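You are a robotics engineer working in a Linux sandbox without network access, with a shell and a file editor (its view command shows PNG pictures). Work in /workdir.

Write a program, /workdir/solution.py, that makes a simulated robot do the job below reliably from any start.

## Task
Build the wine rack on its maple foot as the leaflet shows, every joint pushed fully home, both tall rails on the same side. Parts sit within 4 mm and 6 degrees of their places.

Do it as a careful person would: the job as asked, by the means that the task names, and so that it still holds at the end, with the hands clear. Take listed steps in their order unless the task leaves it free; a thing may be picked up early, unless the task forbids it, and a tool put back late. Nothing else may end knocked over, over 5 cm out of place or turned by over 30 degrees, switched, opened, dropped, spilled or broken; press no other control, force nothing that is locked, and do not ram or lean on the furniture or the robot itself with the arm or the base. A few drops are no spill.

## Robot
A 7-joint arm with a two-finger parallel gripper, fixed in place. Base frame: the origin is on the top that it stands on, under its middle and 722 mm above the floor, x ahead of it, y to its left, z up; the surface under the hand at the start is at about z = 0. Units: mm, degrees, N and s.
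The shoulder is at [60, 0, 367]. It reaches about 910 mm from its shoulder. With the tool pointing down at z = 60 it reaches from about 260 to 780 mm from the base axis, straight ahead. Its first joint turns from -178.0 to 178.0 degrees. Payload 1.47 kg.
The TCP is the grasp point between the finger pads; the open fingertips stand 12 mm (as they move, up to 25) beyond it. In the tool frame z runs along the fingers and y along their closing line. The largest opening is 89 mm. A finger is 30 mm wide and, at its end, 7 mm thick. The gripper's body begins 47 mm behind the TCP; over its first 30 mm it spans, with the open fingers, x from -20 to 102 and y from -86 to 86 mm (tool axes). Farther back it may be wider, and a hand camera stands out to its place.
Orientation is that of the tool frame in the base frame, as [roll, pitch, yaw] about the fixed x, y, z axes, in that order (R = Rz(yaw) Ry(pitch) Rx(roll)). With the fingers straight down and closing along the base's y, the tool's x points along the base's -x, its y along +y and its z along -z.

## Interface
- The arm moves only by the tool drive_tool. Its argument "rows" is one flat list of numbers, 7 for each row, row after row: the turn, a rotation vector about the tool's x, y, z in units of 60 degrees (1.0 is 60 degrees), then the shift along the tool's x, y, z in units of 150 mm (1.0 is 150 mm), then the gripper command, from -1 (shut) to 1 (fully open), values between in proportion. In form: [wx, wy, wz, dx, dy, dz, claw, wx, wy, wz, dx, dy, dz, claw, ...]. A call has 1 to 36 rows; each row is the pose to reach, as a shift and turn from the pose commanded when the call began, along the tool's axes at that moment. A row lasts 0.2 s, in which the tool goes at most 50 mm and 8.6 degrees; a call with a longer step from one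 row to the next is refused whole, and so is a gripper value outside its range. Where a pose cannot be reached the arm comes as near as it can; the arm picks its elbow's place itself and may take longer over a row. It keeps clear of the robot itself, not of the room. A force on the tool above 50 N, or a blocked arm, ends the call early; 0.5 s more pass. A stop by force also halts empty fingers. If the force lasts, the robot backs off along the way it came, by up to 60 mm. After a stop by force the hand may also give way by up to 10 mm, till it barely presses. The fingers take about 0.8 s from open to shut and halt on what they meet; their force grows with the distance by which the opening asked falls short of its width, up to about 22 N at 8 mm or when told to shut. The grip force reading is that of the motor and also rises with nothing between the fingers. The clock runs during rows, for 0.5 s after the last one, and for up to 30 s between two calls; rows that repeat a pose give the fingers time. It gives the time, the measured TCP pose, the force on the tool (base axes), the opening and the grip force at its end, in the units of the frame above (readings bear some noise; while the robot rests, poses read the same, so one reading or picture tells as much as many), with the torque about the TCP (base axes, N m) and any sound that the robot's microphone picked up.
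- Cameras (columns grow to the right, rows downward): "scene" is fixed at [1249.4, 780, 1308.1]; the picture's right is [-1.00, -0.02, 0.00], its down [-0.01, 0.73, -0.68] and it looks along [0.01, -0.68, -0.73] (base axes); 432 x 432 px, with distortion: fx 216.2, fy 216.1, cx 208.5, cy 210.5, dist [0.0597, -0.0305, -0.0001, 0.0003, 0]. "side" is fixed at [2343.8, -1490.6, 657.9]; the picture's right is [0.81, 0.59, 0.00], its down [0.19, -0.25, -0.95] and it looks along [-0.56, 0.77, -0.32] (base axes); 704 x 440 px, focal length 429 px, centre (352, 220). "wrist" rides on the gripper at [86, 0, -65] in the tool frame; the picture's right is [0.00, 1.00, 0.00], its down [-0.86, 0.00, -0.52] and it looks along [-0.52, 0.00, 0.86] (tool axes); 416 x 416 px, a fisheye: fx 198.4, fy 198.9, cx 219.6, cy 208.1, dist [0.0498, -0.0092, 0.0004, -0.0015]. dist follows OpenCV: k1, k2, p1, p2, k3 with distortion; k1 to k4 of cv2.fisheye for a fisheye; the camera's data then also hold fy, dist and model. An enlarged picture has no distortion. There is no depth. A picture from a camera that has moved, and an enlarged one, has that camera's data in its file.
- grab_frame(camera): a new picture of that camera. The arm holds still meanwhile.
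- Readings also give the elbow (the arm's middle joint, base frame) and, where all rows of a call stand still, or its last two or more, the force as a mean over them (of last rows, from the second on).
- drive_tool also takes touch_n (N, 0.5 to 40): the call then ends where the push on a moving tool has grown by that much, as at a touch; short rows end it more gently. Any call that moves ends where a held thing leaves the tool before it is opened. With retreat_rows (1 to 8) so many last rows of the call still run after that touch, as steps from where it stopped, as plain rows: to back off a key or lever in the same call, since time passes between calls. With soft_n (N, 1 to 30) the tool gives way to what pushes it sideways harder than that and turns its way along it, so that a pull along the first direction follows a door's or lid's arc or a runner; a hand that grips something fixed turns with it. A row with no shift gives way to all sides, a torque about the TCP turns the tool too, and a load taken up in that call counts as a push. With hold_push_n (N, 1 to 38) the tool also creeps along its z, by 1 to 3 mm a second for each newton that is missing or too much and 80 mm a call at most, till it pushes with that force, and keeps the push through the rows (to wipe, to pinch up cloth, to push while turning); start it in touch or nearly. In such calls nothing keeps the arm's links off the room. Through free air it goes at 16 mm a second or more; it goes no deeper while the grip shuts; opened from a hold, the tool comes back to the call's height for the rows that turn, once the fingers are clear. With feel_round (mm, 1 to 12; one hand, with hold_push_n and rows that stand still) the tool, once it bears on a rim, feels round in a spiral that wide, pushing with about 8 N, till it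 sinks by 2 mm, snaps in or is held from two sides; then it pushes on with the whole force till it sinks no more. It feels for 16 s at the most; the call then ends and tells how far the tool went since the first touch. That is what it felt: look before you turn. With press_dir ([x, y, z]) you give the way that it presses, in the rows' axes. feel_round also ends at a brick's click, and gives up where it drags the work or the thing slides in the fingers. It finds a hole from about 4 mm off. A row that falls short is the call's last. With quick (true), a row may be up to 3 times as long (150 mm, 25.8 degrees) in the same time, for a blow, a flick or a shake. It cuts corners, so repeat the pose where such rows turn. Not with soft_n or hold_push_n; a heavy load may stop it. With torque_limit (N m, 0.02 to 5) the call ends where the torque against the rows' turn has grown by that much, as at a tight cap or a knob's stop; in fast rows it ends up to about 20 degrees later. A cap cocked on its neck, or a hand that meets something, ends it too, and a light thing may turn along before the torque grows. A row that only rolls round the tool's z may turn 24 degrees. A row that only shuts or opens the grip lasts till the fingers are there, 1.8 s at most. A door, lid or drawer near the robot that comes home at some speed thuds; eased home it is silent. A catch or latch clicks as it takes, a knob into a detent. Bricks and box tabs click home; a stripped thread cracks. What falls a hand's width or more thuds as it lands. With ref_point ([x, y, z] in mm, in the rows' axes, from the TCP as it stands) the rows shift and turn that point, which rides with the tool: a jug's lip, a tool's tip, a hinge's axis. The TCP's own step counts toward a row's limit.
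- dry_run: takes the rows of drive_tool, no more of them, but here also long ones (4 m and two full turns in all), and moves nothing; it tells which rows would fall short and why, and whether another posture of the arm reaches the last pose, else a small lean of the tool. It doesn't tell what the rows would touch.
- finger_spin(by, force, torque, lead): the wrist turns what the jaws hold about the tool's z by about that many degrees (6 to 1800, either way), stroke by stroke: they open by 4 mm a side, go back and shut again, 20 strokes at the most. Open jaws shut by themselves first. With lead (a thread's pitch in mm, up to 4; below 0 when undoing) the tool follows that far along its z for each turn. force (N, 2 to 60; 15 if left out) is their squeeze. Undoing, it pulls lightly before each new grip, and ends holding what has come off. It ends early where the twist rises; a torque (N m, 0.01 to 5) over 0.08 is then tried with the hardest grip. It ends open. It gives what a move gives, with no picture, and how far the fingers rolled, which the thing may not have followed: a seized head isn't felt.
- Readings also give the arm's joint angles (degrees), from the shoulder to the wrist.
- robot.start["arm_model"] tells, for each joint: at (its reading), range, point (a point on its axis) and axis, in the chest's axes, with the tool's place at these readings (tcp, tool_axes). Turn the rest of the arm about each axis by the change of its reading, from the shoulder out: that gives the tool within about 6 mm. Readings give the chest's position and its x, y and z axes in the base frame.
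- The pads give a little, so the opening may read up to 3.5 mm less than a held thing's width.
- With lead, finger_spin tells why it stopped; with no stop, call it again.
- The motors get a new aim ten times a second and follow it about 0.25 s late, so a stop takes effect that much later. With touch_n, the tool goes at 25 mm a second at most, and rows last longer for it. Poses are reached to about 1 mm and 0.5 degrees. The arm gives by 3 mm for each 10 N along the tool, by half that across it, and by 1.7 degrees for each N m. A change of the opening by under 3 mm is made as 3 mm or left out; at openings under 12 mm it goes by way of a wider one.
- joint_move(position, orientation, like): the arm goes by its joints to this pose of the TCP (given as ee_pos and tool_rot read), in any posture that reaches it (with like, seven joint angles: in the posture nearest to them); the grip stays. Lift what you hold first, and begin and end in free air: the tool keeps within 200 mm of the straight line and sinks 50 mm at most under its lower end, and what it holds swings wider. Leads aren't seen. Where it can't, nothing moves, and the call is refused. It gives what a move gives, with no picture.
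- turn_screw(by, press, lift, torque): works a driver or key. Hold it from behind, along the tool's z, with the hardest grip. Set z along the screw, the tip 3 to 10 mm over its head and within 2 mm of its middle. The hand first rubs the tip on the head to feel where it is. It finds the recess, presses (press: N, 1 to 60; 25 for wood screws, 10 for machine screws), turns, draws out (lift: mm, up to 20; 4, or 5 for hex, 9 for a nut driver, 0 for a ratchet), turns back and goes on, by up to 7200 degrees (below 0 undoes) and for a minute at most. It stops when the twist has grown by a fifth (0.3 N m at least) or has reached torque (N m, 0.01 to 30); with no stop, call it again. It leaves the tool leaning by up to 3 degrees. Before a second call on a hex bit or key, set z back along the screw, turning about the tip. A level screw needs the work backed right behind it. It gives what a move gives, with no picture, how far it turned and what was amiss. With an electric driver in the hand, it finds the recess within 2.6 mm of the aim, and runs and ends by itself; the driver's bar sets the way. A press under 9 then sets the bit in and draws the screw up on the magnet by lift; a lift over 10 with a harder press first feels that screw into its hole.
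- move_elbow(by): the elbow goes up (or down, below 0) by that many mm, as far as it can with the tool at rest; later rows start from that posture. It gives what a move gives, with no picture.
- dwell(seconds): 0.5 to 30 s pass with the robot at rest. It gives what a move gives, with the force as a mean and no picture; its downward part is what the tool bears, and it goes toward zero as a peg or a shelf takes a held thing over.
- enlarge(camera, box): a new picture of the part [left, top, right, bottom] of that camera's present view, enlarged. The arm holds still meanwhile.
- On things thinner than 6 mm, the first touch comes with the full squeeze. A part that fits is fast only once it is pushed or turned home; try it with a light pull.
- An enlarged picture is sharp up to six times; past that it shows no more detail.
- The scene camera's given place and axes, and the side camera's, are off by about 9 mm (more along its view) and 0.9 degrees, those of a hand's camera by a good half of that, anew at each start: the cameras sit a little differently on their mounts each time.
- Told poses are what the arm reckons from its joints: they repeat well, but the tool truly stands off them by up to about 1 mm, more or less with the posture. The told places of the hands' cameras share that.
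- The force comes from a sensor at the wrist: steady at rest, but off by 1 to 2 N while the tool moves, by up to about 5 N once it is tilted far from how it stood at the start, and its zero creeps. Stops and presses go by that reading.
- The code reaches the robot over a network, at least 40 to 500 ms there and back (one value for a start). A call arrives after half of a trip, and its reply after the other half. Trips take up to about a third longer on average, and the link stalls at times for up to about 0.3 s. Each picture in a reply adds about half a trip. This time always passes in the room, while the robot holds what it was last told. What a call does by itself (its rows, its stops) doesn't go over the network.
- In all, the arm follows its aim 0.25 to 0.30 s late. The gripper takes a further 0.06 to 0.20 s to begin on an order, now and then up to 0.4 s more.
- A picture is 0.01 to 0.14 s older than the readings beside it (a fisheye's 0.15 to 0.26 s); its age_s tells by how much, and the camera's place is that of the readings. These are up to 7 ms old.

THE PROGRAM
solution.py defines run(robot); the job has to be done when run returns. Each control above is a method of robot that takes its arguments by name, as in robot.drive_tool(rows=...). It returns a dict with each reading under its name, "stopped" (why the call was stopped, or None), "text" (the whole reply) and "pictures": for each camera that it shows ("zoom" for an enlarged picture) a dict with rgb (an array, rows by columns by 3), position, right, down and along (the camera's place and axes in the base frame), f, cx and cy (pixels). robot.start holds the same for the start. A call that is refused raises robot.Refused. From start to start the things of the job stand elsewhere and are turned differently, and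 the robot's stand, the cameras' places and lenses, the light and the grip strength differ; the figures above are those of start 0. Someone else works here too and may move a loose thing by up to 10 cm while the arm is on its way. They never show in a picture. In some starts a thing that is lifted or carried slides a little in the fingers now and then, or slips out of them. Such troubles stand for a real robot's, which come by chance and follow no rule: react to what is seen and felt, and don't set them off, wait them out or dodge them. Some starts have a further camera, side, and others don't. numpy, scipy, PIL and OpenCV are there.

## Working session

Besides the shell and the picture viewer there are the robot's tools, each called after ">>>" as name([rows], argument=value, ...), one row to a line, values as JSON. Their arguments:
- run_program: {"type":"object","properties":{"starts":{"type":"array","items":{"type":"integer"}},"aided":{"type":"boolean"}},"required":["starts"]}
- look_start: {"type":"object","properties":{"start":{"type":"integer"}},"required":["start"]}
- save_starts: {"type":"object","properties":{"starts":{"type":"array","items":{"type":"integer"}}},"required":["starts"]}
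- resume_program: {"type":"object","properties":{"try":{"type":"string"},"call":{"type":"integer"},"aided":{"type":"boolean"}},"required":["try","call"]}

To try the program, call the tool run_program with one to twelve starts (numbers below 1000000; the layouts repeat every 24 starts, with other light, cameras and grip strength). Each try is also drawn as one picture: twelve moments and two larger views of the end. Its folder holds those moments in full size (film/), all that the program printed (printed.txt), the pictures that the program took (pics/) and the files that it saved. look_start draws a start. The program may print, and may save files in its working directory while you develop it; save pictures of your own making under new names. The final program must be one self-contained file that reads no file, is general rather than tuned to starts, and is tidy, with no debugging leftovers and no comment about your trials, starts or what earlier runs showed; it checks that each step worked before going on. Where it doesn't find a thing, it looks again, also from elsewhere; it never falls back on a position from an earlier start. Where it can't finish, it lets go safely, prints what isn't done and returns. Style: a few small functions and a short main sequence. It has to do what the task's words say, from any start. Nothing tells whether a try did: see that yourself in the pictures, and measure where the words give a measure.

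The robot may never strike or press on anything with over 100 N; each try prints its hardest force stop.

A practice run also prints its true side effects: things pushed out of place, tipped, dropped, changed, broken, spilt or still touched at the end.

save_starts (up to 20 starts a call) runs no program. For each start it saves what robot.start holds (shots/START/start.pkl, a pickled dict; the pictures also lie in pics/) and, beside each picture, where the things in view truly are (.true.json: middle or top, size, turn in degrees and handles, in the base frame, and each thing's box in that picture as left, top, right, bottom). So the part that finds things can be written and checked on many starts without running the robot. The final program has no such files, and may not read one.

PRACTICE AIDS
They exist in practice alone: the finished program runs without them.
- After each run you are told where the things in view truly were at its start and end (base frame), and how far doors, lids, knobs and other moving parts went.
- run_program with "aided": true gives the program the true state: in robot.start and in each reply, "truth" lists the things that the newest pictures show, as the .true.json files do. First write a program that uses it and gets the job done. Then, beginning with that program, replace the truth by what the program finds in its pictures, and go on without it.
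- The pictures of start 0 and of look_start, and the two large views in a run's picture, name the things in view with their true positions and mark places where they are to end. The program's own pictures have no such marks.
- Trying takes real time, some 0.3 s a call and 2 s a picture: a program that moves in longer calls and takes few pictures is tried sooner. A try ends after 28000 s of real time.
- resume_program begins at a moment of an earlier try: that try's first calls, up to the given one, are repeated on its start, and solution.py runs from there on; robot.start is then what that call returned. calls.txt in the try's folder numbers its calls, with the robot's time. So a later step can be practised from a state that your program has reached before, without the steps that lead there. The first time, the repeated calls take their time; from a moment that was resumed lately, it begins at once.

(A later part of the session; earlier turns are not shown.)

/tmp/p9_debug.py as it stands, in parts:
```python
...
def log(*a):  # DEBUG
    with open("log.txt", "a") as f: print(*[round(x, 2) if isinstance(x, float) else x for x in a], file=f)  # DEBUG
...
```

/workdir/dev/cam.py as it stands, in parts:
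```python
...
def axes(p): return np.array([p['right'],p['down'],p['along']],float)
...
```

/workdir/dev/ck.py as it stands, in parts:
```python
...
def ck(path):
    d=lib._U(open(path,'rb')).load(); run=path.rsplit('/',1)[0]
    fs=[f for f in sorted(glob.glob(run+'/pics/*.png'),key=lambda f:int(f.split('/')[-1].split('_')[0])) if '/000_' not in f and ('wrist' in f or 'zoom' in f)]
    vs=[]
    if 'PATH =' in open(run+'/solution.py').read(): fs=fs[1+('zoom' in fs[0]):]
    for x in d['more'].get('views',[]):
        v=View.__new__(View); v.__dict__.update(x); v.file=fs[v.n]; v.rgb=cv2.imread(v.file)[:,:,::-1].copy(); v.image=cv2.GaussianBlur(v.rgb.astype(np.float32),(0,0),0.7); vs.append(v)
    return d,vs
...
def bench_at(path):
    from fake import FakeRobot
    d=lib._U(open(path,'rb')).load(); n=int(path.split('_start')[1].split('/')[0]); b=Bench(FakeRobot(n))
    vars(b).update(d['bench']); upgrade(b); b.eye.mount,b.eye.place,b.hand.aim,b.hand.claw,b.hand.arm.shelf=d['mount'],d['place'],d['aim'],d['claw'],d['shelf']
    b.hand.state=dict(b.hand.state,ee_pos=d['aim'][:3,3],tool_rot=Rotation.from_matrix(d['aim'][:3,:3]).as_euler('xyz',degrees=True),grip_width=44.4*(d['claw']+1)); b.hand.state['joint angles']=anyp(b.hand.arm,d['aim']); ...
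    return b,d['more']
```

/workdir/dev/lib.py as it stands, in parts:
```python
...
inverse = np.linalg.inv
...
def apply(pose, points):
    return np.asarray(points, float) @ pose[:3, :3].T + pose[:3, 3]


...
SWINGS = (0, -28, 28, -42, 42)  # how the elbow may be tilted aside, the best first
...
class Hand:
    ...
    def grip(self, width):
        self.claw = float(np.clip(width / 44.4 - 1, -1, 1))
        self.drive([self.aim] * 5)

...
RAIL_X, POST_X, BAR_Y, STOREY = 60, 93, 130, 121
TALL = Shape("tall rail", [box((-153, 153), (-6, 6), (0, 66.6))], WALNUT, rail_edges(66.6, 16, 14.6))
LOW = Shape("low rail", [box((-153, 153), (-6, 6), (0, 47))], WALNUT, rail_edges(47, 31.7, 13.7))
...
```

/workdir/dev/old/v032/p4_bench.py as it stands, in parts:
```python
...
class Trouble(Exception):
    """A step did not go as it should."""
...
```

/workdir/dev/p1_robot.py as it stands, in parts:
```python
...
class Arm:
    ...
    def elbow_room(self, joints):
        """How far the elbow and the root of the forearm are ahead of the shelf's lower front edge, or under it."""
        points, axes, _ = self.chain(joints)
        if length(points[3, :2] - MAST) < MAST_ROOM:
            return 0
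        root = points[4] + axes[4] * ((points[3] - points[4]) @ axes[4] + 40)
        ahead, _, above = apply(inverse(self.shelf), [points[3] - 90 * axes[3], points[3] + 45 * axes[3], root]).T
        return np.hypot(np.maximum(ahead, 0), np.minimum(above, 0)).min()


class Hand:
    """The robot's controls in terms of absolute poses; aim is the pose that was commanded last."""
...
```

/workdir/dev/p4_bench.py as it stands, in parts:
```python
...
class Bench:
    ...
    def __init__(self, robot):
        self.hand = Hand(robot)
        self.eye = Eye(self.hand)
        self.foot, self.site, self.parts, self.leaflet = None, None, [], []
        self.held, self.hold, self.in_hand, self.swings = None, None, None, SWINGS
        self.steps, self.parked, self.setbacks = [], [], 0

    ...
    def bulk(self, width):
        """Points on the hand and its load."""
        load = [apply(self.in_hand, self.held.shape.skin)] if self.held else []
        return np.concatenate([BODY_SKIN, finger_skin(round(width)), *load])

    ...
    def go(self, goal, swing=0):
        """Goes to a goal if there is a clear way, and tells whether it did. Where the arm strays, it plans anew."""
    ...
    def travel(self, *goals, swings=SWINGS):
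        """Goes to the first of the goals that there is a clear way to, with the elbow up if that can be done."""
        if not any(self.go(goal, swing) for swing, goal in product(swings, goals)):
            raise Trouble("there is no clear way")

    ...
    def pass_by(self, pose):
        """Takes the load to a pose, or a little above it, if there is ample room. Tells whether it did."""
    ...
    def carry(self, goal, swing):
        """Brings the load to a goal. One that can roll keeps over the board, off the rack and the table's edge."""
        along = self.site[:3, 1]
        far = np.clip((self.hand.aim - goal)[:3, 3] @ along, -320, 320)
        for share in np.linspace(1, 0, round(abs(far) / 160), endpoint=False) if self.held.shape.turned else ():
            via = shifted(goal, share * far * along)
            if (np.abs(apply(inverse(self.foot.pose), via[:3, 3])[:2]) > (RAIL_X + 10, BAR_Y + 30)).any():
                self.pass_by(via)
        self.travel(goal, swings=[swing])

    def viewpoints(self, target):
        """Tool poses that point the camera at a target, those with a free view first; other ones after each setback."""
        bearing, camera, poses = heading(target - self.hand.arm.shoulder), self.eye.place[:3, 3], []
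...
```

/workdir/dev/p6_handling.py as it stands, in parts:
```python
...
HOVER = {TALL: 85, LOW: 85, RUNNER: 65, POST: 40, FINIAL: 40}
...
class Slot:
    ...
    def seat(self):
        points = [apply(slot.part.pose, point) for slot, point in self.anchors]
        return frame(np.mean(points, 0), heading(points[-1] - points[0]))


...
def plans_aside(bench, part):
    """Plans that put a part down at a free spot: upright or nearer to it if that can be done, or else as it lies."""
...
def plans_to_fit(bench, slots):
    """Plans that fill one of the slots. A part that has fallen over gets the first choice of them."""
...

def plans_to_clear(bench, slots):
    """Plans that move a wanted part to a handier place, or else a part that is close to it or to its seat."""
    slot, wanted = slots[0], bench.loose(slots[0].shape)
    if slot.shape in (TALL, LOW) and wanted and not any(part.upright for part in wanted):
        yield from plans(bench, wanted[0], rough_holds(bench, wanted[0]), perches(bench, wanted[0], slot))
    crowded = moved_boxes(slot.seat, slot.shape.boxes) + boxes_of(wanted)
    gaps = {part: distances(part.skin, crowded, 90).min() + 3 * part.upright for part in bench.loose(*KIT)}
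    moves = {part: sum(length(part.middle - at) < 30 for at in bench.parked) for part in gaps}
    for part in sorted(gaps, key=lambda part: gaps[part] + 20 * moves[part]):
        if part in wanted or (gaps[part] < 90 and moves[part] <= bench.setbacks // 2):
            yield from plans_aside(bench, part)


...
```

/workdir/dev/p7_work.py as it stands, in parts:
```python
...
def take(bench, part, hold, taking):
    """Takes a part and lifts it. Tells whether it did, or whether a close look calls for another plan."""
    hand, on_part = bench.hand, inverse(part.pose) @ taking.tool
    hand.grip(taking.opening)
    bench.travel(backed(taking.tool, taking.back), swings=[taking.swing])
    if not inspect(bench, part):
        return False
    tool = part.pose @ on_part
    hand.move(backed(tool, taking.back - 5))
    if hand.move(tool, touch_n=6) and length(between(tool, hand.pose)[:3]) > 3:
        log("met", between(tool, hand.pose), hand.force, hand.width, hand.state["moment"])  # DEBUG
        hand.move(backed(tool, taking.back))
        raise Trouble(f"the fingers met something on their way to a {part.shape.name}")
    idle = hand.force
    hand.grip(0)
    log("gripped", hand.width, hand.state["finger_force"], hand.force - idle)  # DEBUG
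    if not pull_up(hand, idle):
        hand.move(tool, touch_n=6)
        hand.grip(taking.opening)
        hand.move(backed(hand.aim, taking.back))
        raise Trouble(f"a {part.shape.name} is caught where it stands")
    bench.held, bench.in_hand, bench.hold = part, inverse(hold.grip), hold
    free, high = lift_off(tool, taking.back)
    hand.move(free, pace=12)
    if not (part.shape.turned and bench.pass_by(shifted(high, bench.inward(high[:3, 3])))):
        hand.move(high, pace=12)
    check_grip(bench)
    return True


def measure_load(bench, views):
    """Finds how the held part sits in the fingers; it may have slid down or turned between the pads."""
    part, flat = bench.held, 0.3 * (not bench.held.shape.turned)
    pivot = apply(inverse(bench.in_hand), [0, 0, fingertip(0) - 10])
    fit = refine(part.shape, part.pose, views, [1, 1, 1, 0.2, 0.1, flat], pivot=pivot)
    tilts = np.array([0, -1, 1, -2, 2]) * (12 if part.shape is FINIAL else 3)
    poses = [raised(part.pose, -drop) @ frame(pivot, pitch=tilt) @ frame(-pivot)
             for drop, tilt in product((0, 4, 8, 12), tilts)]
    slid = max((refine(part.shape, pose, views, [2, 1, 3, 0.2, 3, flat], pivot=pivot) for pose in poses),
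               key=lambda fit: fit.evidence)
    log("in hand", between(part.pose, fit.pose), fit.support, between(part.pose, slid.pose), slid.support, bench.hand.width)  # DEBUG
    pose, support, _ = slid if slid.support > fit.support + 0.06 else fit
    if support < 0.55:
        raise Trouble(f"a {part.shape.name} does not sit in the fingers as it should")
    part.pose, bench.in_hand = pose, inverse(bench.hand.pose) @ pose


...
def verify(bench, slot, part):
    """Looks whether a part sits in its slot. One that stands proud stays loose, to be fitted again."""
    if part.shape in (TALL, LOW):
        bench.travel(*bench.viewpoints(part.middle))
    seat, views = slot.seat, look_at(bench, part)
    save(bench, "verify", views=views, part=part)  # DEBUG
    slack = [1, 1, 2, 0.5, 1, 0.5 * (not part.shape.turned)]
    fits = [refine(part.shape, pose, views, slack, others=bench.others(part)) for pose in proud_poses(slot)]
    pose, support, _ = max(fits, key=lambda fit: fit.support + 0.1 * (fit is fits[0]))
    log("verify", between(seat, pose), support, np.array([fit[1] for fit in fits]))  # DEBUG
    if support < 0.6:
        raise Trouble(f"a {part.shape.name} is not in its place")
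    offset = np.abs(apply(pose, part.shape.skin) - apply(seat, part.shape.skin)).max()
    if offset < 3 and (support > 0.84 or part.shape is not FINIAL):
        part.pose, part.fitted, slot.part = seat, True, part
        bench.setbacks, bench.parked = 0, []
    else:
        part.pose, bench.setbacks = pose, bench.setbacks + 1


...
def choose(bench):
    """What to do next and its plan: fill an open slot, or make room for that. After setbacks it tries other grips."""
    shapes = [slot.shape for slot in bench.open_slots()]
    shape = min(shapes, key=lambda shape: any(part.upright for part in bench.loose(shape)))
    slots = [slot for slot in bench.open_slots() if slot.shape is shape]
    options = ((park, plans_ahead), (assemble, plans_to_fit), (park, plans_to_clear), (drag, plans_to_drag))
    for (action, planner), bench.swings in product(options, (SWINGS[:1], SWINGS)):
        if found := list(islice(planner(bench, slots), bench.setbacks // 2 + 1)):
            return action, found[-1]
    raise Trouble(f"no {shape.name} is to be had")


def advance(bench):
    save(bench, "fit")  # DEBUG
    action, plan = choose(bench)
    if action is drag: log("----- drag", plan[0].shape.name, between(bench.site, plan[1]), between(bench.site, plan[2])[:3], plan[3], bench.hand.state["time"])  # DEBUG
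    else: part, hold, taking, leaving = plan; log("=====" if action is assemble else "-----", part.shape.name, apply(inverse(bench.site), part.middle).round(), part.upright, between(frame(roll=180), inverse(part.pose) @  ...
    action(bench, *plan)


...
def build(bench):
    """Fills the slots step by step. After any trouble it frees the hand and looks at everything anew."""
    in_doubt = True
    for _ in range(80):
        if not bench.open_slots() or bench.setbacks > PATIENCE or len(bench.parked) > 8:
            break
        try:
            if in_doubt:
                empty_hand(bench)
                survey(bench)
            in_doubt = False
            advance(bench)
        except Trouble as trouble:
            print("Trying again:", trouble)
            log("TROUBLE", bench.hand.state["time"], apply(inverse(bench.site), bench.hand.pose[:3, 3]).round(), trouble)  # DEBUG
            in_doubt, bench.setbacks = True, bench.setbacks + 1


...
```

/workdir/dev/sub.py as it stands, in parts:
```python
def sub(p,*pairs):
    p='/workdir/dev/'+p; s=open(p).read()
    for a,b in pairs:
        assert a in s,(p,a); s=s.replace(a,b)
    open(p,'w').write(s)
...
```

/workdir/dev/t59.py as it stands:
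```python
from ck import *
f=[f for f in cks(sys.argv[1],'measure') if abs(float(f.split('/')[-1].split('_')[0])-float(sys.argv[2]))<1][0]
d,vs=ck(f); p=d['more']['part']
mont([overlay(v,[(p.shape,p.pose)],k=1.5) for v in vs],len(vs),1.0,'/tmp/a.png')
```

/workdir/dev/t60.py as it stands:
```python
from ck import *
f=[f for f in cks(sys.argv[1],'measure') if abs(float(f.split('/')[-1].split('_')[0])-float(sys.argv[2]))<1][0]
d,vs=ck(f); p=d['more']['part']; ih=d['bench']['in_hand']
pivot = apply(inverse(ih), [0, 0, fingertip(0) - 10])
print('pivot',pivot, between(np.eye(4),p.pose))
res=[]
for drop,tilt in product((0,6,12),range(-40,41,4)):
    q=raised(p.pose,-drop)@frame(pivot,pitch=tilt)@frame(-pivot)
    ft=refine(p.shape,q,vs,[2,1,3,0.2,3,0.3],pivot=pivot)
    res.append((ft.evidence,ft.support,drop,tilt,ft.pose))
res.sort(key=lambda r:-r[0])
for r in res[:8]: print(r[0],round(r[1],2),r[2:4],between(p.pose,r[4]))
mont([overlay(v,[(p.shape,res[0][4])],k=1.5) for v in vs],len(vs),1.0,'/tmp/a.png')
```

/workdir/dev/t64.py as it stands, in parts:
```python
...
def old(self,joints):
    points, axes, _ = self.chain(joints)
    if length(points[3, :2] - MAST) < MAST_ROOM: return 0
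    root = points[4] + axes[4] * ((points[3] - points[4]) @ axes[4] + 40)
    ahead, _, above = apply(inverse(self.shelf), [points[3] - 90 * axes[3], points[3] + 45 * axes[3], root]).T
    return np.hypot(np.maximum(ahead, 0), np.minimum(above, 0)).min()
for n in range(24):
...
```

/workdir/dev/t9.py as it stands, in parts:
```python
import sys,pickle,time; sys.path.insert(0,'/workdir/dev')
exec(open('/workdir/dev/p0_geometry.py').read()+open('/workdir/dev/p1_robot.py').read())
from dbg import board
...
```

View /tmp/a.png

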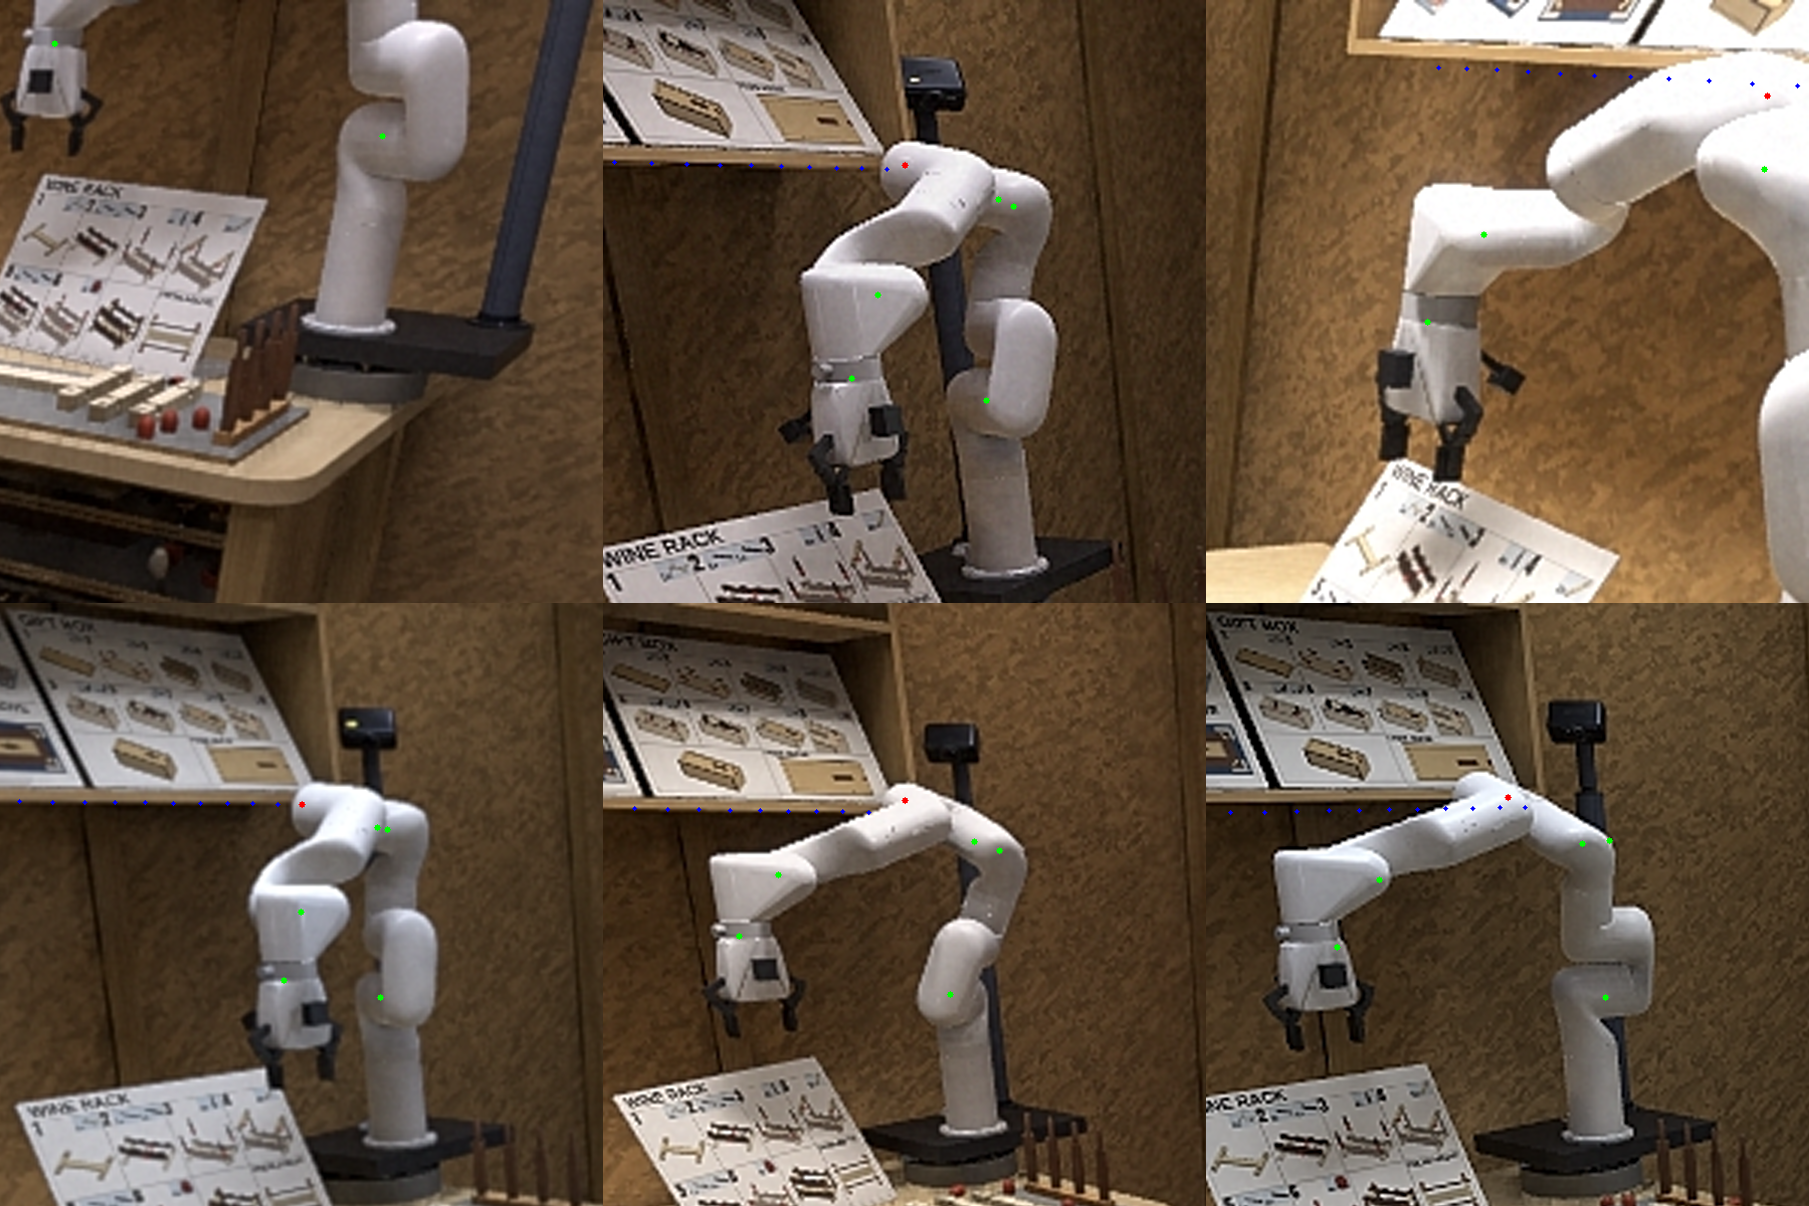

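```bash
cd /workdir/dev; export OMP_NUM_THREADS=1 OPENBLAS_NUM_THREADS=1; cat e6.py; cat final.py; python - <<'E'
from sub import *
sub('p1_robot.py',
('''        """How far the elbow and the root of the forearm are ahead of the shelf's lower front edge, or under it."""''',
 '''        """How far the elbow and the bent root of the forearm are ahead of the shelf's lower front edge, or under it."""'''),
('''        ahead, _, above = apply(inverse(self.shelf), [points[3] - 90 * axes[3], points[3] + 45 * axes[3], root]).T
''','''        corners = [points[3] + 45 * axes[3], points[3] - 90 * axes[3], root + 20 * axes[4] - 85 * axes[3], root]
        ahead, _, above = apply(inverse(self.shelf), corners).T
'''))
open('p9_debug.py','a').write('''
_KEYS = {"stopped", "time", "ee_pos", "tool_rot", "ft_force", "moment", "grip_width", "finger_force", "joint angles", "elbow", "chest position", "chest axes", "text", "pictures", "arm_model", "stops so far", "truth"}  # DEBUG
def _watch(self, name, value):  # DEBUG
    object.__setattr__(self, name, value)  # DEBUG
    if name == "state" and (odd := {k: v for k, v in value.items() if k not in _KEYS}): log("NOTE", value["time"], np.round(value["joint angles"]), str(odd)[:150])  # DEBUG
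Hand.__setattr__ = _watch  # DEBUG
''')
E
cd ..; dev/mk.sh dev/e6.py; cd dev; python -W ignore t64.py | sed -n '1,24p' | cut -c1-140
```

```text
def run(robot):
    bench = Bench(robot)
    try:
        bench.set_site(find_foot(bench))
        unfold(bench)
        calibrate(bench)
        bench.steps = leaflet_steps(bench.foot)
        build(bench)
        withdraw(bench)
    except (Trouble, robot.Refused) as trouble:
        print("Giving up:", trouble)
        let_go(bench)
    report(bench)
"""Writes the clean solution.py: the library without its debugging lines."""
import glob,re
s=''.join(open(f).read() for f in sorted(glob.glob('/workdir/dev/p[0-8]_*.py')))+open('/workdir/dev/e6.py').read()
s=''.join(l for l in s.splitlines(True) if '# DEBUG' not in l).replace(', debug=None','')
assert 'log(' not in s and 'save(' not in s and 'debug' not in s.lower()
compile(s,'solution.py','exec'); open('/workdir/solution.py','w').write(s); print(len(s.splitlines()),'lines')
0 [-141.  -25.   45.  130.   18.   69.   75.] start 61 57 path 61 57 [-1. -7. 13. -7.  9.  9. -8.]
1 [-97. -53.  71. 129.  50.  80. 131.] start 194 237 path 89 161 [15.  0.  0. -6.  0.  6.  0.]
2 [-48.  -9.  14. 130.   3.  60. 144.] start 34 89 path 34 81 [ 63.   1. -17.  -6.  -3.   6.   3.]
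3 [  93.  -38.  -66.  127.  -36.   74. -136.] start 41 99 path 41 99 [ 26. -14.  -4.  -1. -12.   8.  10.]
4 [  84.  -36.  -70.  132.  -37.   67. -145.] start 94 228 path 91 183 [ 0.  0.  0. -6.  0.  6.  0.]
5 [  30.    2.    7.  112.   -0.   66. -143.] start 93 172 path 93 158 [0. 0. 0. 0. 0. 0. 0.]
6 [  96.  -43.  -57.  140.  -37.   71. -119.] start 57 122 path 57 122 [ 27. -12.  -7.  -7. -11.  14.  10.]
7 [  71.  -11.  -17.  132.   -4.   58. -124.] start 42 144 path 42 108 [  3.  -1. -17.  -6.  -4.   6.   3.]
8 [-18.  19. -77. 106.  20.  71.  79.] start 60 60 path 60 60 [  8.  11. -13.  -7.  13.  10.  -9.]
9 [-19.  28. -78. 105.  29.  71.  75.] start 100 106 path 92 106 [ 0.  0.  0. -6.  0.  6.  0.]
10 [-31.   4.   4. 119.  -0.  57. 153.] start 87 162 path 87 151 [ 0.  0.  0. -6.  0.  6.  0.]
11 [  29.    2.    7.  112.   -0.   66. -144.] start 92 172 path 92 157 [0. 0. 0. 0. 0. 0. 0.]
12 [-43.  -4.   4. 126.   0.  58. 141.] start 41 93 path 41 93 [27. -0. 17. -6.  1.  6. -1.]
13 [ -96.   48.  109.  129.  -46.   76. -144.] start 115 249 path 95 183 [ 0.  0.  0. -6.  0.  6.  0.]
14 [-114.   -8.   50.  128.    7.   57.  112.] start 30 54 path 30 54 [42. -3. 17. -6.  4.  6. -3.]
15 [  42.   -6.    4.  133.    0.   53. -135.] start 67 157 path 67 147 [ 0.  0.  0. -6.  0.  6.  0.]
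16 [-34.  15. -62. 108.  14.  66.  79.] start 40 21 path 40 21 [ 29.   7. -17.  -6.   8.   8.  -6.]
17 [-118.  -16.   38.  135.   12.   58.   93.] start 26 30 path 26 30 [-17.  -4.  16.  -6.   7.   7.  -5.]
18 [  79.  -29.  -69.  133.  -31.   62. -152.] start 79 203 path 79 180 [ 0.  0.  0. -6.  0.  6.  0.]
19 [-100.  -54.   70.  129.   51.   81.  128.] start 124 192 path 104 181 [ 0.  0.  0. -6.  0.  6.  0.]
20 [-99. -11.  47. 126.   9.  62. 124.] start 33 83 path 33 83 [42. -4. 16. -6.  5.  7. -4.]
21 [-101.  -33.   47.  137.   25.   69.  111.] start 52 103 path 52 103 [ 0. -8. 11. -1. 10.  5. -9.]
22 [-54.  14. -35. 106.   9.  63.  88.] start 47 15 path 46 15 [ 46.   3. -18.  -6.   6.   7.  -4.]
23 [-97. -53.  69. 128.  49.  82. 131.] start 116 184 path 101 176 [ 0.  0.  0. -6.  0.  6.  0.]
```

```bash
cd /workdir/dev; export OMP_NUM_THREADS=1 OPENBLAS_NUM_THREADS=1; sed -i 's/product((0,6,12),range(-40,41,4))/product((0,4,8,12,16,20),range(-24,25,2))/' t60.py; time python -W ignore t60.py 093_start3068 532.2; cp /tmp/a.png /tmp/a1.png; grep -n "in hand" ../runs/089_start3038/log.txt ../runs/088_start3038/log.txt | awk '$NF<30' | grep " 0\.[456][0-9]* \[" | cut -c1-200; ls ../runs/089_start3038/*measure* ../runs/088_start3038/*measure* | xargs -n1 basename | tr '\n' ' '
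```

```text
pivot [-37.12   0.    43.43] [ 283.05 -387.49  217.47    0.07    0.07   89.95]
212 0.8 (20, 8) [ -6.57   0.38 -23.76   0.01   5.88  -0.65]
209 0.8 (20, 6) [ -6.48   0.4  -24.     0.02   5.77  -0.65]
184 0.77 (16, 8) [ -8.39   0.28 -19.68  -0.01   6.95  -0.54]
177 0.76 (12, 10) [ -8.47   0.28 -19.27  -0.01   7.12  -0.53]
175 0.75 (16, 4) [ -5.82   0.43 -19.4    0.03   2.65  -0.65]
171 0.74 (20, 2) [ -5.1    0.46 -21.18   0.04   2.1   -0.67]
169 0.74 (20, 4) [ -5.11   0.47 -21.12   0.03   2.12  -0.68]
166 0.74 (12, 18) [-15.15  -0.33 -17.24  -0.02  18.33  -0.02]
../runs/089_start3038/log.txt:35:in hand [ 0.01 -1.22  0.27  0.05 -0.01 -0.14] 0.53 [ 7.02 -1.18 -4.01  0.07 -7.75 -0.5 ] 0.69 12.0
../runs/089_start3038/log.txt:38:in hand [ 0.47 -0.19 -1.35 -0.02  0.   -0.03] 0.49 [  4.8   -0.01 -10.57  -0.03  -7.41  -0.12] 0.67 12.0
../runs/088_start3038/log.txt:114:in hand [ 0.43  0.89 -0.17 -0.   -0.   -0.04] 0.43 [-0.87  0.93  1.49 -0.    1.44 -0.06] 0.51 23.9
0121.5_measure.pkl 0162.3_measure.pkl 0284.1_measure.pkl 0322.0_measure.pkl 0362.5_measure.pkl 0401.4_measure.pkl 0446.0_measure.pkl 0629.2_measure.pkl 0668.9_measure.pkl 0711.6_measure.pkl 0759.3_measure.pkl 0811.3_measure.pkl 0843.3_measure.pkl 0892.1_measure.pkl 0125.2_measure.pkl 0133.0_measure.pkl 0231.4_measure.pkl 0272.5_measure.pkl 0346.4_measure.pkl 0382.2_measure.pkl 0419.9_measure.pkl 0458.2_measure.pkl 0497.5_measure.pkl 0535.0_measure.pkl 0576.6_measure.pkl 0627.5_measure.pkl 0682.7_measure.pkl 0715.8_measure.pkl 0760.7_measure.pkl 0811.8_measure.pkl 0915.3_measure.pkl 
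real	0m6.111s
user	0m6.025s
sys	0m0.068s
```

View /tmp/a1.png

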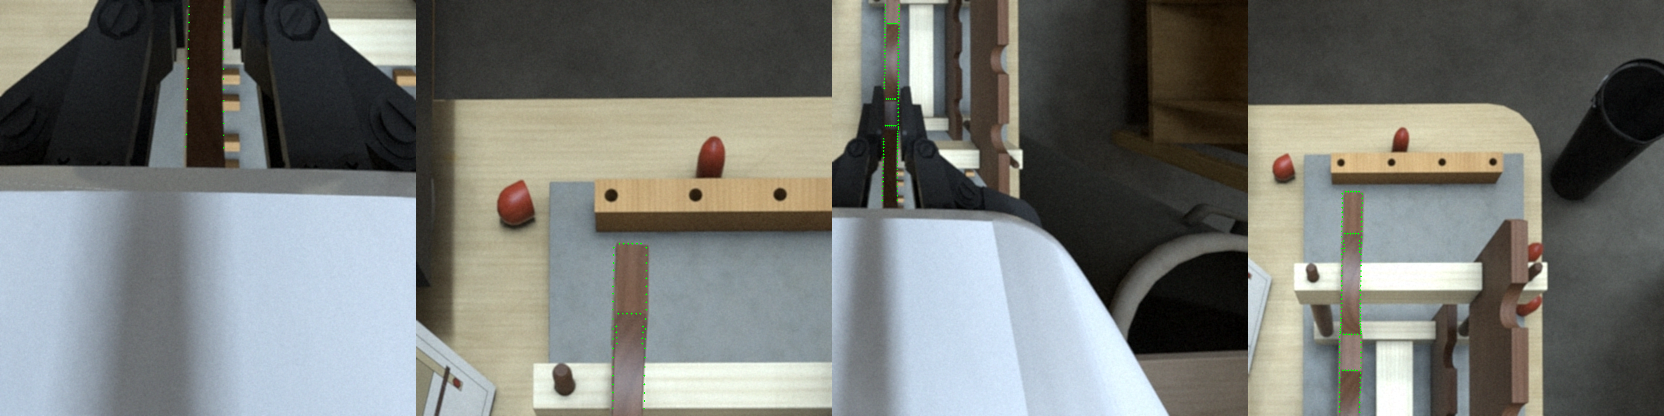

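```bash
cd /workdir/dev; export OMP_NUM_THREADS=1 OPENBLAS_NUM_THREADS=1; sed -i 's/for r in res\[:8\]/for r in res[:3]/; s/(0,4,8,12,16,20),range(-24,25,2)/(0,4,8,12,16,20,24),range(-18,19,3)/' t60.py; for t in 125.2 133.0; do python -W ignore t60.py 089_start3038 $t; done; cp /tmp/a.png /tmp/a1.png; sed -n 30,48p ../runs/089_start3038/log.txt | cut -c1-170;  sed -n 110,120p ../runs/088_start3038/log.txt | cut -c1-170; python -W ignore t60.py 088_start3038 446.0;  python -W ignore t60.py 093_start3068 540.5
```

```text
pivot [ 0.   0.  40.6] [ 404.8  -390.1    97.3    -0.16   -0.    -89.9 ]
357 0.89 (24, 3) [ -0.86   0.12 -24.67  -0.05   0.21   0.07]
356 0.89 (24, -3) [ -0.85   0.11 -24.65  -0.05   0.2    0.07]
356 0.89 (24, 0) [ -0.85   0.11 -24.66  -0.05   0.21   0.07]
pivot [-0.61  1.2  44.9 ] [ 402.3  -395.51   93.05   -5.89   -5.67  -90.45]
380 0.89 (20, -3) [ -2.61   1.23 -22.81  -0.02  -0.45   0.43]
380 0.89 (20, 0) [ -2.6    1.24 -22.82  -0.01  -0.45   0.43]
378 0.89 (24, 3) [ -2.64   1.24 -22.85  -0.01  -0.44   0.43]
seen finial [203.48 151.95 -11.83  -0.04   0.     0.11] [ 548.69 -238.53    0.17] 0.92
===== tall rail [  30. -195.   33.] True [  0.    0.  -55.1  -0.   -0.    0. ] 28 55 0 28 55 0 75.9
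inspect tall rail [ 0.49  0.34  0.14 -0.15  0.04  0.06] 0.88
gripped 12.0 24.0 [-0.2  0.4  0.6]
lifted 12.0 [ 0.1  0.3 -1.3] 25.9 26.0 118.5
in hand [ 0.01 -1.22  0.27  0.05 -0.01 -0.14] 0.53 [ 7.02 -1.18 -4.01  0.07 -7.75 -0.5 ] 0.69 12.0
support foot [-0.24 -0.24  0.08  0.09  0.04  0.05] 0.99
rests 17.75 [ 0.8 -0.8 -0.6] stopped in row 1: 
in hand [ 0.47 -0.19 -1.35 -0.02  0.   -0.03] 0.49 [  4.8   -0.01 -10.57  -0.03  -7.41  -0.12] 0.67 12.0
support foot [-0.37  2.76 -0.3   0.    0.    0.28] 0.99
TROUBLE 133.0 [ 59.   1. 140.] a tall rail has turned in the fingers
set down [ -3.37  -0.18 -12.43   0.07   0.15   0.13] [ 0.3 -0.1  0.2]
rack [ 0.3  -0.11  0.21 -0.1  -0.04  0.09] [0.96 0.96 0.67 0.67 0.69 0.54]
leaflet [-230.    -50.    -12.     -1.88  -26.96   -7.85] 446.0 192
seen finial [162.87 106.23   0.99  -0.04  -0.19   0.11] [ 507.99 -284.17   12.99] 0.99
seen finial [-143.66  156.13  -12.34    0.07   -0.05    0.11] [ 201.55 -233.71   -0.34] 0.95
seen runner [ 29.91 247.16  -0.43   0.14  -0.04   0.02] [ 375.29 -143.     11.57] 0.95
seen finial [203.29 151.89 -11.93  -0.04   0.     0.11] [ 548.5  -238.59    0.07] 0.95
seen runner [ 30.   190.11  -0.17   0.06   0.01   0.06] [ 375.27 -200.05   11.83] 0.94
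===== runner [ 30. 190.  13.] True [  0.56   0.   -31.55  -0.    15.    -0.  ] 40 55 0 40 55 0 413.6
inspect runner [-0.13  0.48 -0.35  0.02  0.1  -0.05] 0.96
gripped 23.9 24.5 [ 0.2 -0.4  0.1]
lifted 23.9 [ 0.1  0.2 -0.8] 26.24 26.0 432.5
in hand [ 0.43  0.89 -0.17 -0.   -0.   -0.04] 0.43 [-0.87  0.93  1.49 -0.    1.44 -0.06] 0.51 23.9
TROUBLE 446.0 [   0. -128.  218.] a runner does not sit in the fingers as it should
set down [ 0.48  1.08  0.8  -0.07  0.1   0.25] [ 0.6 -0.1  0.3]
rack [-0.33  0.1   0.    0.    0.    0.07] [0.91 0.9  0.77 0.45 0.4  0.33]
leaflet [-220.    -50.    -12.     -1.88  -26.96   -7.85] 390.0 192
seen finial [163.01 106.24   1.09   0.01  -0.21   0.04] [ 508.05 -283.94   13.09] 0.99
seen finial [203.77  38.07 -12.12  -0.01  -0.06   0.04] [ 548.76 -352.14   -0.12] 0.96
pivot [ 4.31  0.   17.54] [ 344.79 -518.75  197.75    0.1     0.1    -0.07]
8 0.51 (4, 9) [-0.73  0.74  1.28  0.    2.18  0.1 ]
6 0.51 (0, 6) [-0.87  0.93  1.49 -0.    1.44 -0.06]
5 0.51 (0, 9) [-1.49  0.8   3.59  0.    3.27  0.03]
pivot [-35.72  -0.95  56.49] [ 281.48 -389.48  203.14   -0.61    1.42   89.88]
25 0.53 (16, 18) [-19.49  -1.62 -24.38  -0.04  18.17  -0.07]
2 0.5 (20, 18) [-19.3   -1.58 -27.84  -0.05  17.11  -0.06]
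-1 0.5 (24, 15) [-15.64  -1.7  -30.7   -0.    14.94  -0.2 ]
```

```bash
cd /workdir/dev; export OMP_NUM_THREADS=1 OPENBLAS_NUM_THREADS=1; python -W ignore t59.py 088_start3038 446.0; cp /tmp/a.png /tmp/a1.png; python - <<'E'
import glob,re,collections,numpy as np
for f in sorted(glob.glob('/workdir/runs/0[6-9][0-9]_start*/log.txt')):
    k=None
    for l in open(f):
        if l.startswith('====='): k=l.split()[1]; first=True
        if l.startswith('in hand') and k and first:
            first=False
            v=[float(x) for x in re.findall(r'-?\d+\.?\d*(?:e-?\d+)?',l)]
            if len(v)==15 and (v[13]>v[6]+0.1 or v[13]<0.7): print(f.split('/')[3],k,v[6],v[13],v[7:13])
E
```

```text
060_start11 tall 0.83 0.93 [1.13, 0.29, -3.72, -0.02, -1.34, -0.1]
060_start11 low 0.7 0.96 [-2.68, 0.48, -15.77, 0.01, 4.11, -0.24]
060_start14 post 0.57 0.94 [7.84, 0.42, -7.08, 0.01, -3.3, -0.0]
060_start14 low 0.8 0.93 [-2.04, -1.12, -2.32, 0.0, 4.17, -0.07]
060_start3 tall 0.78 0.89 [0.53, -0.29, -6.19, 0.09, -0.88, -0.16]
060_start9 post 0.84 0.96 [1.97, 1.56, -1.75, 0.03, -1.25, -0.0]
061_start13 low 0.78 0.92 [2.9, -0.1, 0.62, 0.03, -3.6, -0.1]
065_start17 low 0.76 0.87 [-0.49, 0.67, -6.19, -0.0, 0.34, 0.03]
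070_start2400 low 0.76 0.89 [0.37, 0.07, -5.65, 0.01, 0.18, -0.26]
070_start2402 tall 0.78 0.89 [0.02, 0.11, -4.0, -0.01, 0.17, -0.13]
070_start2421 tall 0.4 0.8 [0.01, 0.49, -16.99, -0.02, -0.49, -0.3]
071_start2410 low 0.82 0.92 [-1.54, -0.03, 3.49, 0.03, -0.07, 0.12]
075_start2401 tall 0.5 0.76 [-0.2, 0.61, -15.19, -0.03, -0.17, -0.17]
075_start2404 low 0.85 0.96 [-0.9, 0.75, 2.96, 0.04, -0.25, 0.24]
075_start2409 runner 0.73 0.93 [0.44, 0.21, -0.48, 0.01, -3.45, -0.11]
075_start2413 low 0.8 0.93 [2.95, -0.18, 0.5, -0.01, -3.86, -0.35]
085_start3009 runner 0.69 0.96 [0.98, 0.35, -6.83, 0.01, -1.69, 0.01]
085_start3013 tall 0.76 0.9 [3.66, 0.46, 1.89, -0.02, -2.71, -0.05]
085_start3013 tall 0.72 0.92 [4.08, 0.48, 0.43, -0.04, -3.5, -0.13]
085_start3016 runner 0.78 0.91 [0.71, 0.34, -2.38, -0.04, -1.01, 0.05]
087_start3006 tall 0.54 0.92 [0.22, 0.27, -15.8, 0.04, -0.14, 0.01]
087_start3006 low 0.55 0.94 [0.58, 0.84, -6.24, 0.07, 0.05, -0.04]
087_start3013 low 0.79 0.92 [2.35, -0.24, 0.61, 0.05, -3.26, -0.17]
087_start3022 low 0.52 0.9 [0.36, 0.39, -11.57, 0.11, 0.02, 0.05]
087_start3022 low 0.71 0.88 [-1.45, 0.02, -3.95, -0.01, 4.58, -0.18]
087_start3024 runner 0.69 0.95 [-0.22, -0.05, -2.73, -0.01, 1.22, 0.13]
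087_start3031 finial 0.79 0.98 [-0.81, 0.19, -1.19, -0.01, 0.49, -0.0]
088_start3035 post 0.83 0.93 [0.04, -0.47, -0.63, -0.1, -0.13, 0.0]
088_start3035 low 0.76 0.95 [-2.04, -0.51, -6.8, 0.01, 4.4, -0.06]
088_start3038 runner 0.43 0.51 [-0.87, 0.93, 1.49, -0.0, 1.44, -0.06]
089_start3038 tall 0.53 0.69 [7.02, -1.18, -4.01, 0.07, -7.75, -0.5]
089_start3052 tall 0.77 0.91 [-0.04, 0.22, -4.55, -0.04, 0.49, 0.07]
090_start3061 low 0.71 0.92 [2.68, 0.19, 1.55, 0.05, -3.88, -0.16]
090_start3062 low 0.75 0.9 [-0.03, 0.38, -5.19, -0.05, 0.29, -0.1]
093_start3067 tall 0.76 0.87 [0.64, 0.3, -3.18, -0.03, -0.15, -0.25]
093_start3068 low 0.42 0.72 [-2.98, 0.32, -13.84, 0.02, 1.29, -0.64]
093_start3068 low 0.59 0.87 [0.28, 0.42, -5.69, 0.01, 0.25, 0.05]
093_start3068 low 0.5 0.85 [0.92, 0.74, -13.26, 0.06, -0.11, -0.11]
093_start3068 low 0.61 0.84 [-0.04, 0.45, -7.4, 0.02, 0.3, -0.06]
093_start3068 low 0.74 0.87 [-0.23, 0.25, -3.84, 0.01, -1.27, -0.16]
093_start3068 low 0.56 0.79 [0.81, 0.13, -14.95, 0.04, -1.17, -0.56]
093_start3068 low 0.78 0.92 [-1.3, -0.21, -5.33, 0.01, 2.82, -0.34]
093_start3071 tall 0.5 0.87 [0.28, 0.12, -18.76, -0.1, -0.29, -0.02]
093_start3071 runner 0.81 0.96 [1.0, 1.13, -0.94, -0.01, -1.25, 0.08]
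093_start3071 tall 0.73 0.91 [0.38, 0.34, -7.2, -0.03, 0.22, 0.18]
093_start3071 low 0.62 0.81 [0.18, 0.73, -17.04, -0.06, -0.2, -0.26]
093_start3077 low 0.75 0.97 [-1.89, -0.74, -5.36, -0.02, 3.29, -0.03]
```

View /tmp/a1.png

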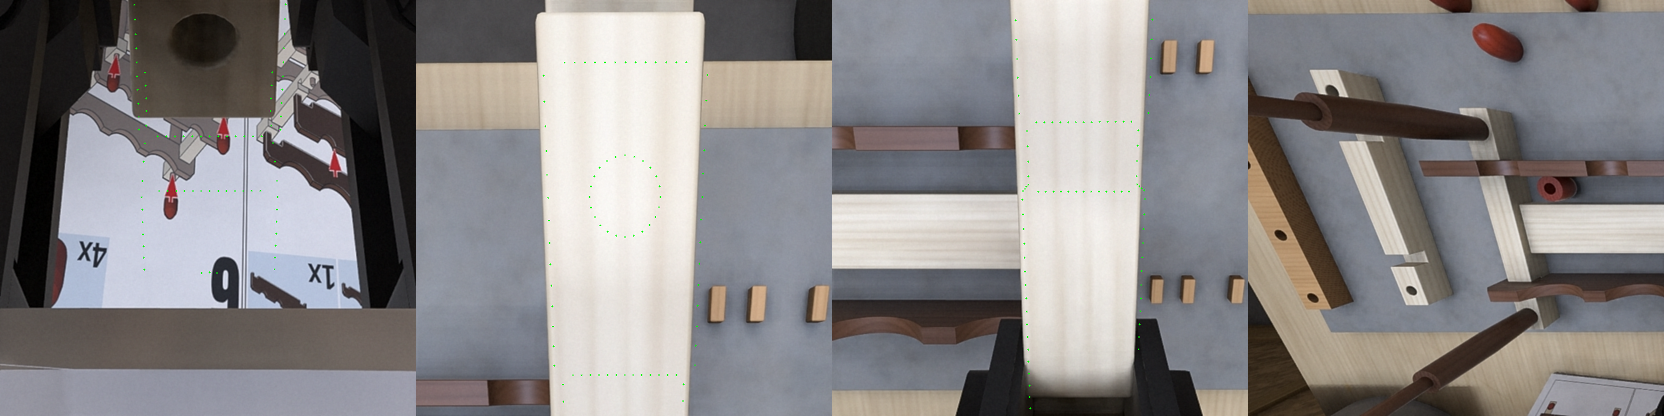

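```bash
cd /workdir/dev; export OMP_NUM_THREADS=1 OPENBLAS_NUM_THREADS=1; python - <<'E'
from sub import *
sub('p7_work.py',
("for drop, tilt in product((0, 4, 8, 12), tilts)]","for drop, tilt in product(range(0, 25, 4), tilts)]"),
('''    if support < 0.55:
        raise Trouble(f"a {part.shape.name} does not sit''','''    if support < 0.6:
        bench.sag = HOVER[part.shape] - 12
        raise Trouble(f"a {part.shape.name} does not sit'''),
("    bench.held, bench.in_hand, bench.hold = part, inverse(hold.grip), hold\n","    bench.held, bench.in_hand, bench.hold = part, inverse(hold.grip), hold\n"),
('''    options = ((park, plans_ahead), (assemble, plans_to_fit), (park, plans_to_clear), (drag, plans_to_drag))
''','''    options = ((park, plans_ahead), (park, plans_nearer), (assemble, plans_to_fit), (park, plans_to_clear),
               (drag, plans_to_drag))
'''),
('''            in_doubt = False
            advance(bench)''','''            in_doubt = False
            advance(bench)'''),
)
sub('p4_bench.py',
("        self.held, self.hold, self.in_hand, self.swings = None, None, None, SWINGS\n","        self.held, self.hold, self.in_hand, self.sag, self.swings = None, None, None, 0, SWINGS\n"),
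('''        """Points on the hand and its load."""
        load = [apply(self.in_hand, self.held.shape.skin)] if self.held else []
''','''        """Points on the hand and its load; sag is how much lower than thought the load may hang."""
        load = [apply(self.in_hand, self.held.shape.skin - sag * Z) for sag in {0, self.sag} if self.held]
'''),
('''                self.pass_by(via)
        self.travel(goal, swings=[swing])
''','''                self.pass_by(via)
        there, self.sag = self.sag and self.go(goal, swing), 0
        if not there:
            self.travel(goal, swings=[swing])
'''))
sub('p6_handling.py',
('''def plans_to_clear(bench, slots):''','''def plans_nearer(bench, slots):
    """Plans that first move a rail to a handier place if it would be fitted by a hold off its middle, and may droop."""
    if slots[0].shape in (TALL, LOW) and slots[0].seat[2, 3] > STOREY and not bench.parked:
        for part, hold, _, _ in islice(plans_to_fit(bench, slots), 1):
            if part.upright and abs(hold.grip[0, 3]) > 20:
                yield from plans_aside(bench, part)


def plans_to_clear(bench, slots):'''))
s=open('p9_debug.py').read()
E
cd ..; dev/mk.sh dev/e6.py; cd dev; cat > t66.py <<'E'
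from ck import *
import re
lib.log=lambda *a: out.append(a)
for run in sorted(glob.glob('/workdir/runs/0[89][0-9]_start*'))[int(sys.argv[1])::2]:
    if int(run.split('/')[-1][:3]) not in (89,93): continue
    old=[l for l in open(run+'/log.txt') if l.startswith('in hand')]
    fs=sorted(glob.glob(run+'/*_measure.pkl'))
    for f,l in zip(fs,old):
        d,vs=ck(f); b,_=bench_at(f); out=[]
        try: measure_load(b,vs)
        except Trouble as t: pass
        a=out[0]; v=np.array([float(x) for x in re.findall(r'-?\d+\.?\d*(?:e-?\d+)?',l)])
        o=v[7:13] if v[13]>v[6]+0.06 else v[:6]; n=a[3] if a[4]>a[2]+0.06 else a[1]
        if np.abs(o-n).max()>0.7: print(f.split('/',3)[3],b.held.shape.name,o,v[[6,13]],n,round(a[2],2),round(a[4],2),flush=True)
E
(timeout 560 python -W ignore t66.py 0 > /tmp/o0 2>&1 &); timeout 560 python -W ignore t66.py 1 > /tmp/o1 2>&1; sleep 10; cat /tmp/o0 /tmp/o1
```

```text
in hand [ 0.01 -1.22  0.27  0.05 -0.01 -0.14] 0.53 [ -0.86   0.12 -24.67  -0.05   0.21   0.07] 0.89 0.0
Traceback (most recent call last):
  File "/workdir/dev/t66.py", line 12, in <module>
    a=out[0]; v=np.array([float(x) for x in re.findall(r'-?\d+\.?\d*(?:e-?\d+)?',l)])
      ~~~^^^
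IndexError: list index out of range
in hand [ 0.26 -0.6  -0.37  0.04  0.03  0.02] 0.89 [ 0.2  -0.61 -0.42  0.04  0.11  0.02] 0.89 0.0
Traceback (most recent call last):
  File "/workdir/dev/t66.py", line 12, in <module>
    a=out[0]; v=np.array([float(x) for x in re.findall(r'-?\d+\.?\d*(?:e-?\d+)?',l)])
      ~~~^^^
IndexError: list index out of range
```

```bash
cd /workdir/dev; export OMP_NUM_THREADS=1 OPENBLAS_NUM_THREADS=1; sed -i 's/^import re$/import re, fake/' t66.py; (timeout 560 python -W ignore t66.py 0 > /tmp/o0 2>&1 &); timeout 560 python -W ignore t66.py 1 > /tmp/o1 2>&1; sleep 10; cat /tmp/o0 /tmp/o1
```

```text
089_start3038/0125.2_measure.pkl tall rail [ 7.02 -1.18 -4.01  0.07 -7.75 -0.5 ] [0.53 0.69] [ -0.86   0.12 -24.67  -0.05   0.21   0.07] 0.53 0.89
089_start3038/0133.0_measure.pkl tall rail [  4.8   -0.01 -10.57  -0.03  -7.41  -0.12] [0.49 0.67] [ -2.6    1.24 -22.82  -0.01  -0.45   0.43] 0.49 0.89
093_start3068/0532.2_measure.pkl low rail [ -2.98   0.32 -13.84   0.02   1.29  -0.64] [0.42 0.72] [ -6.48   0.4  -24.     0.02   5.77  -0.65] 0.42 0.8
093_start3068/0540.5_measure.pkl low rail [-0.2   0.53 -0.36  0.01  0.02  0.04] [0.37 0.43] [ -4.48  -1.56 -26.9   -0.04   6.02  -0.12] 0.37 0.45
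093_start3068/1557.6_measure.pkl low rail [  0.81   0.13 -14.95   0.04  -1.17  -0.56] [0.56 0.79] [  1.05   0.13 -15.38   0.02   0.14  -0.54] 0.56 0.87
```

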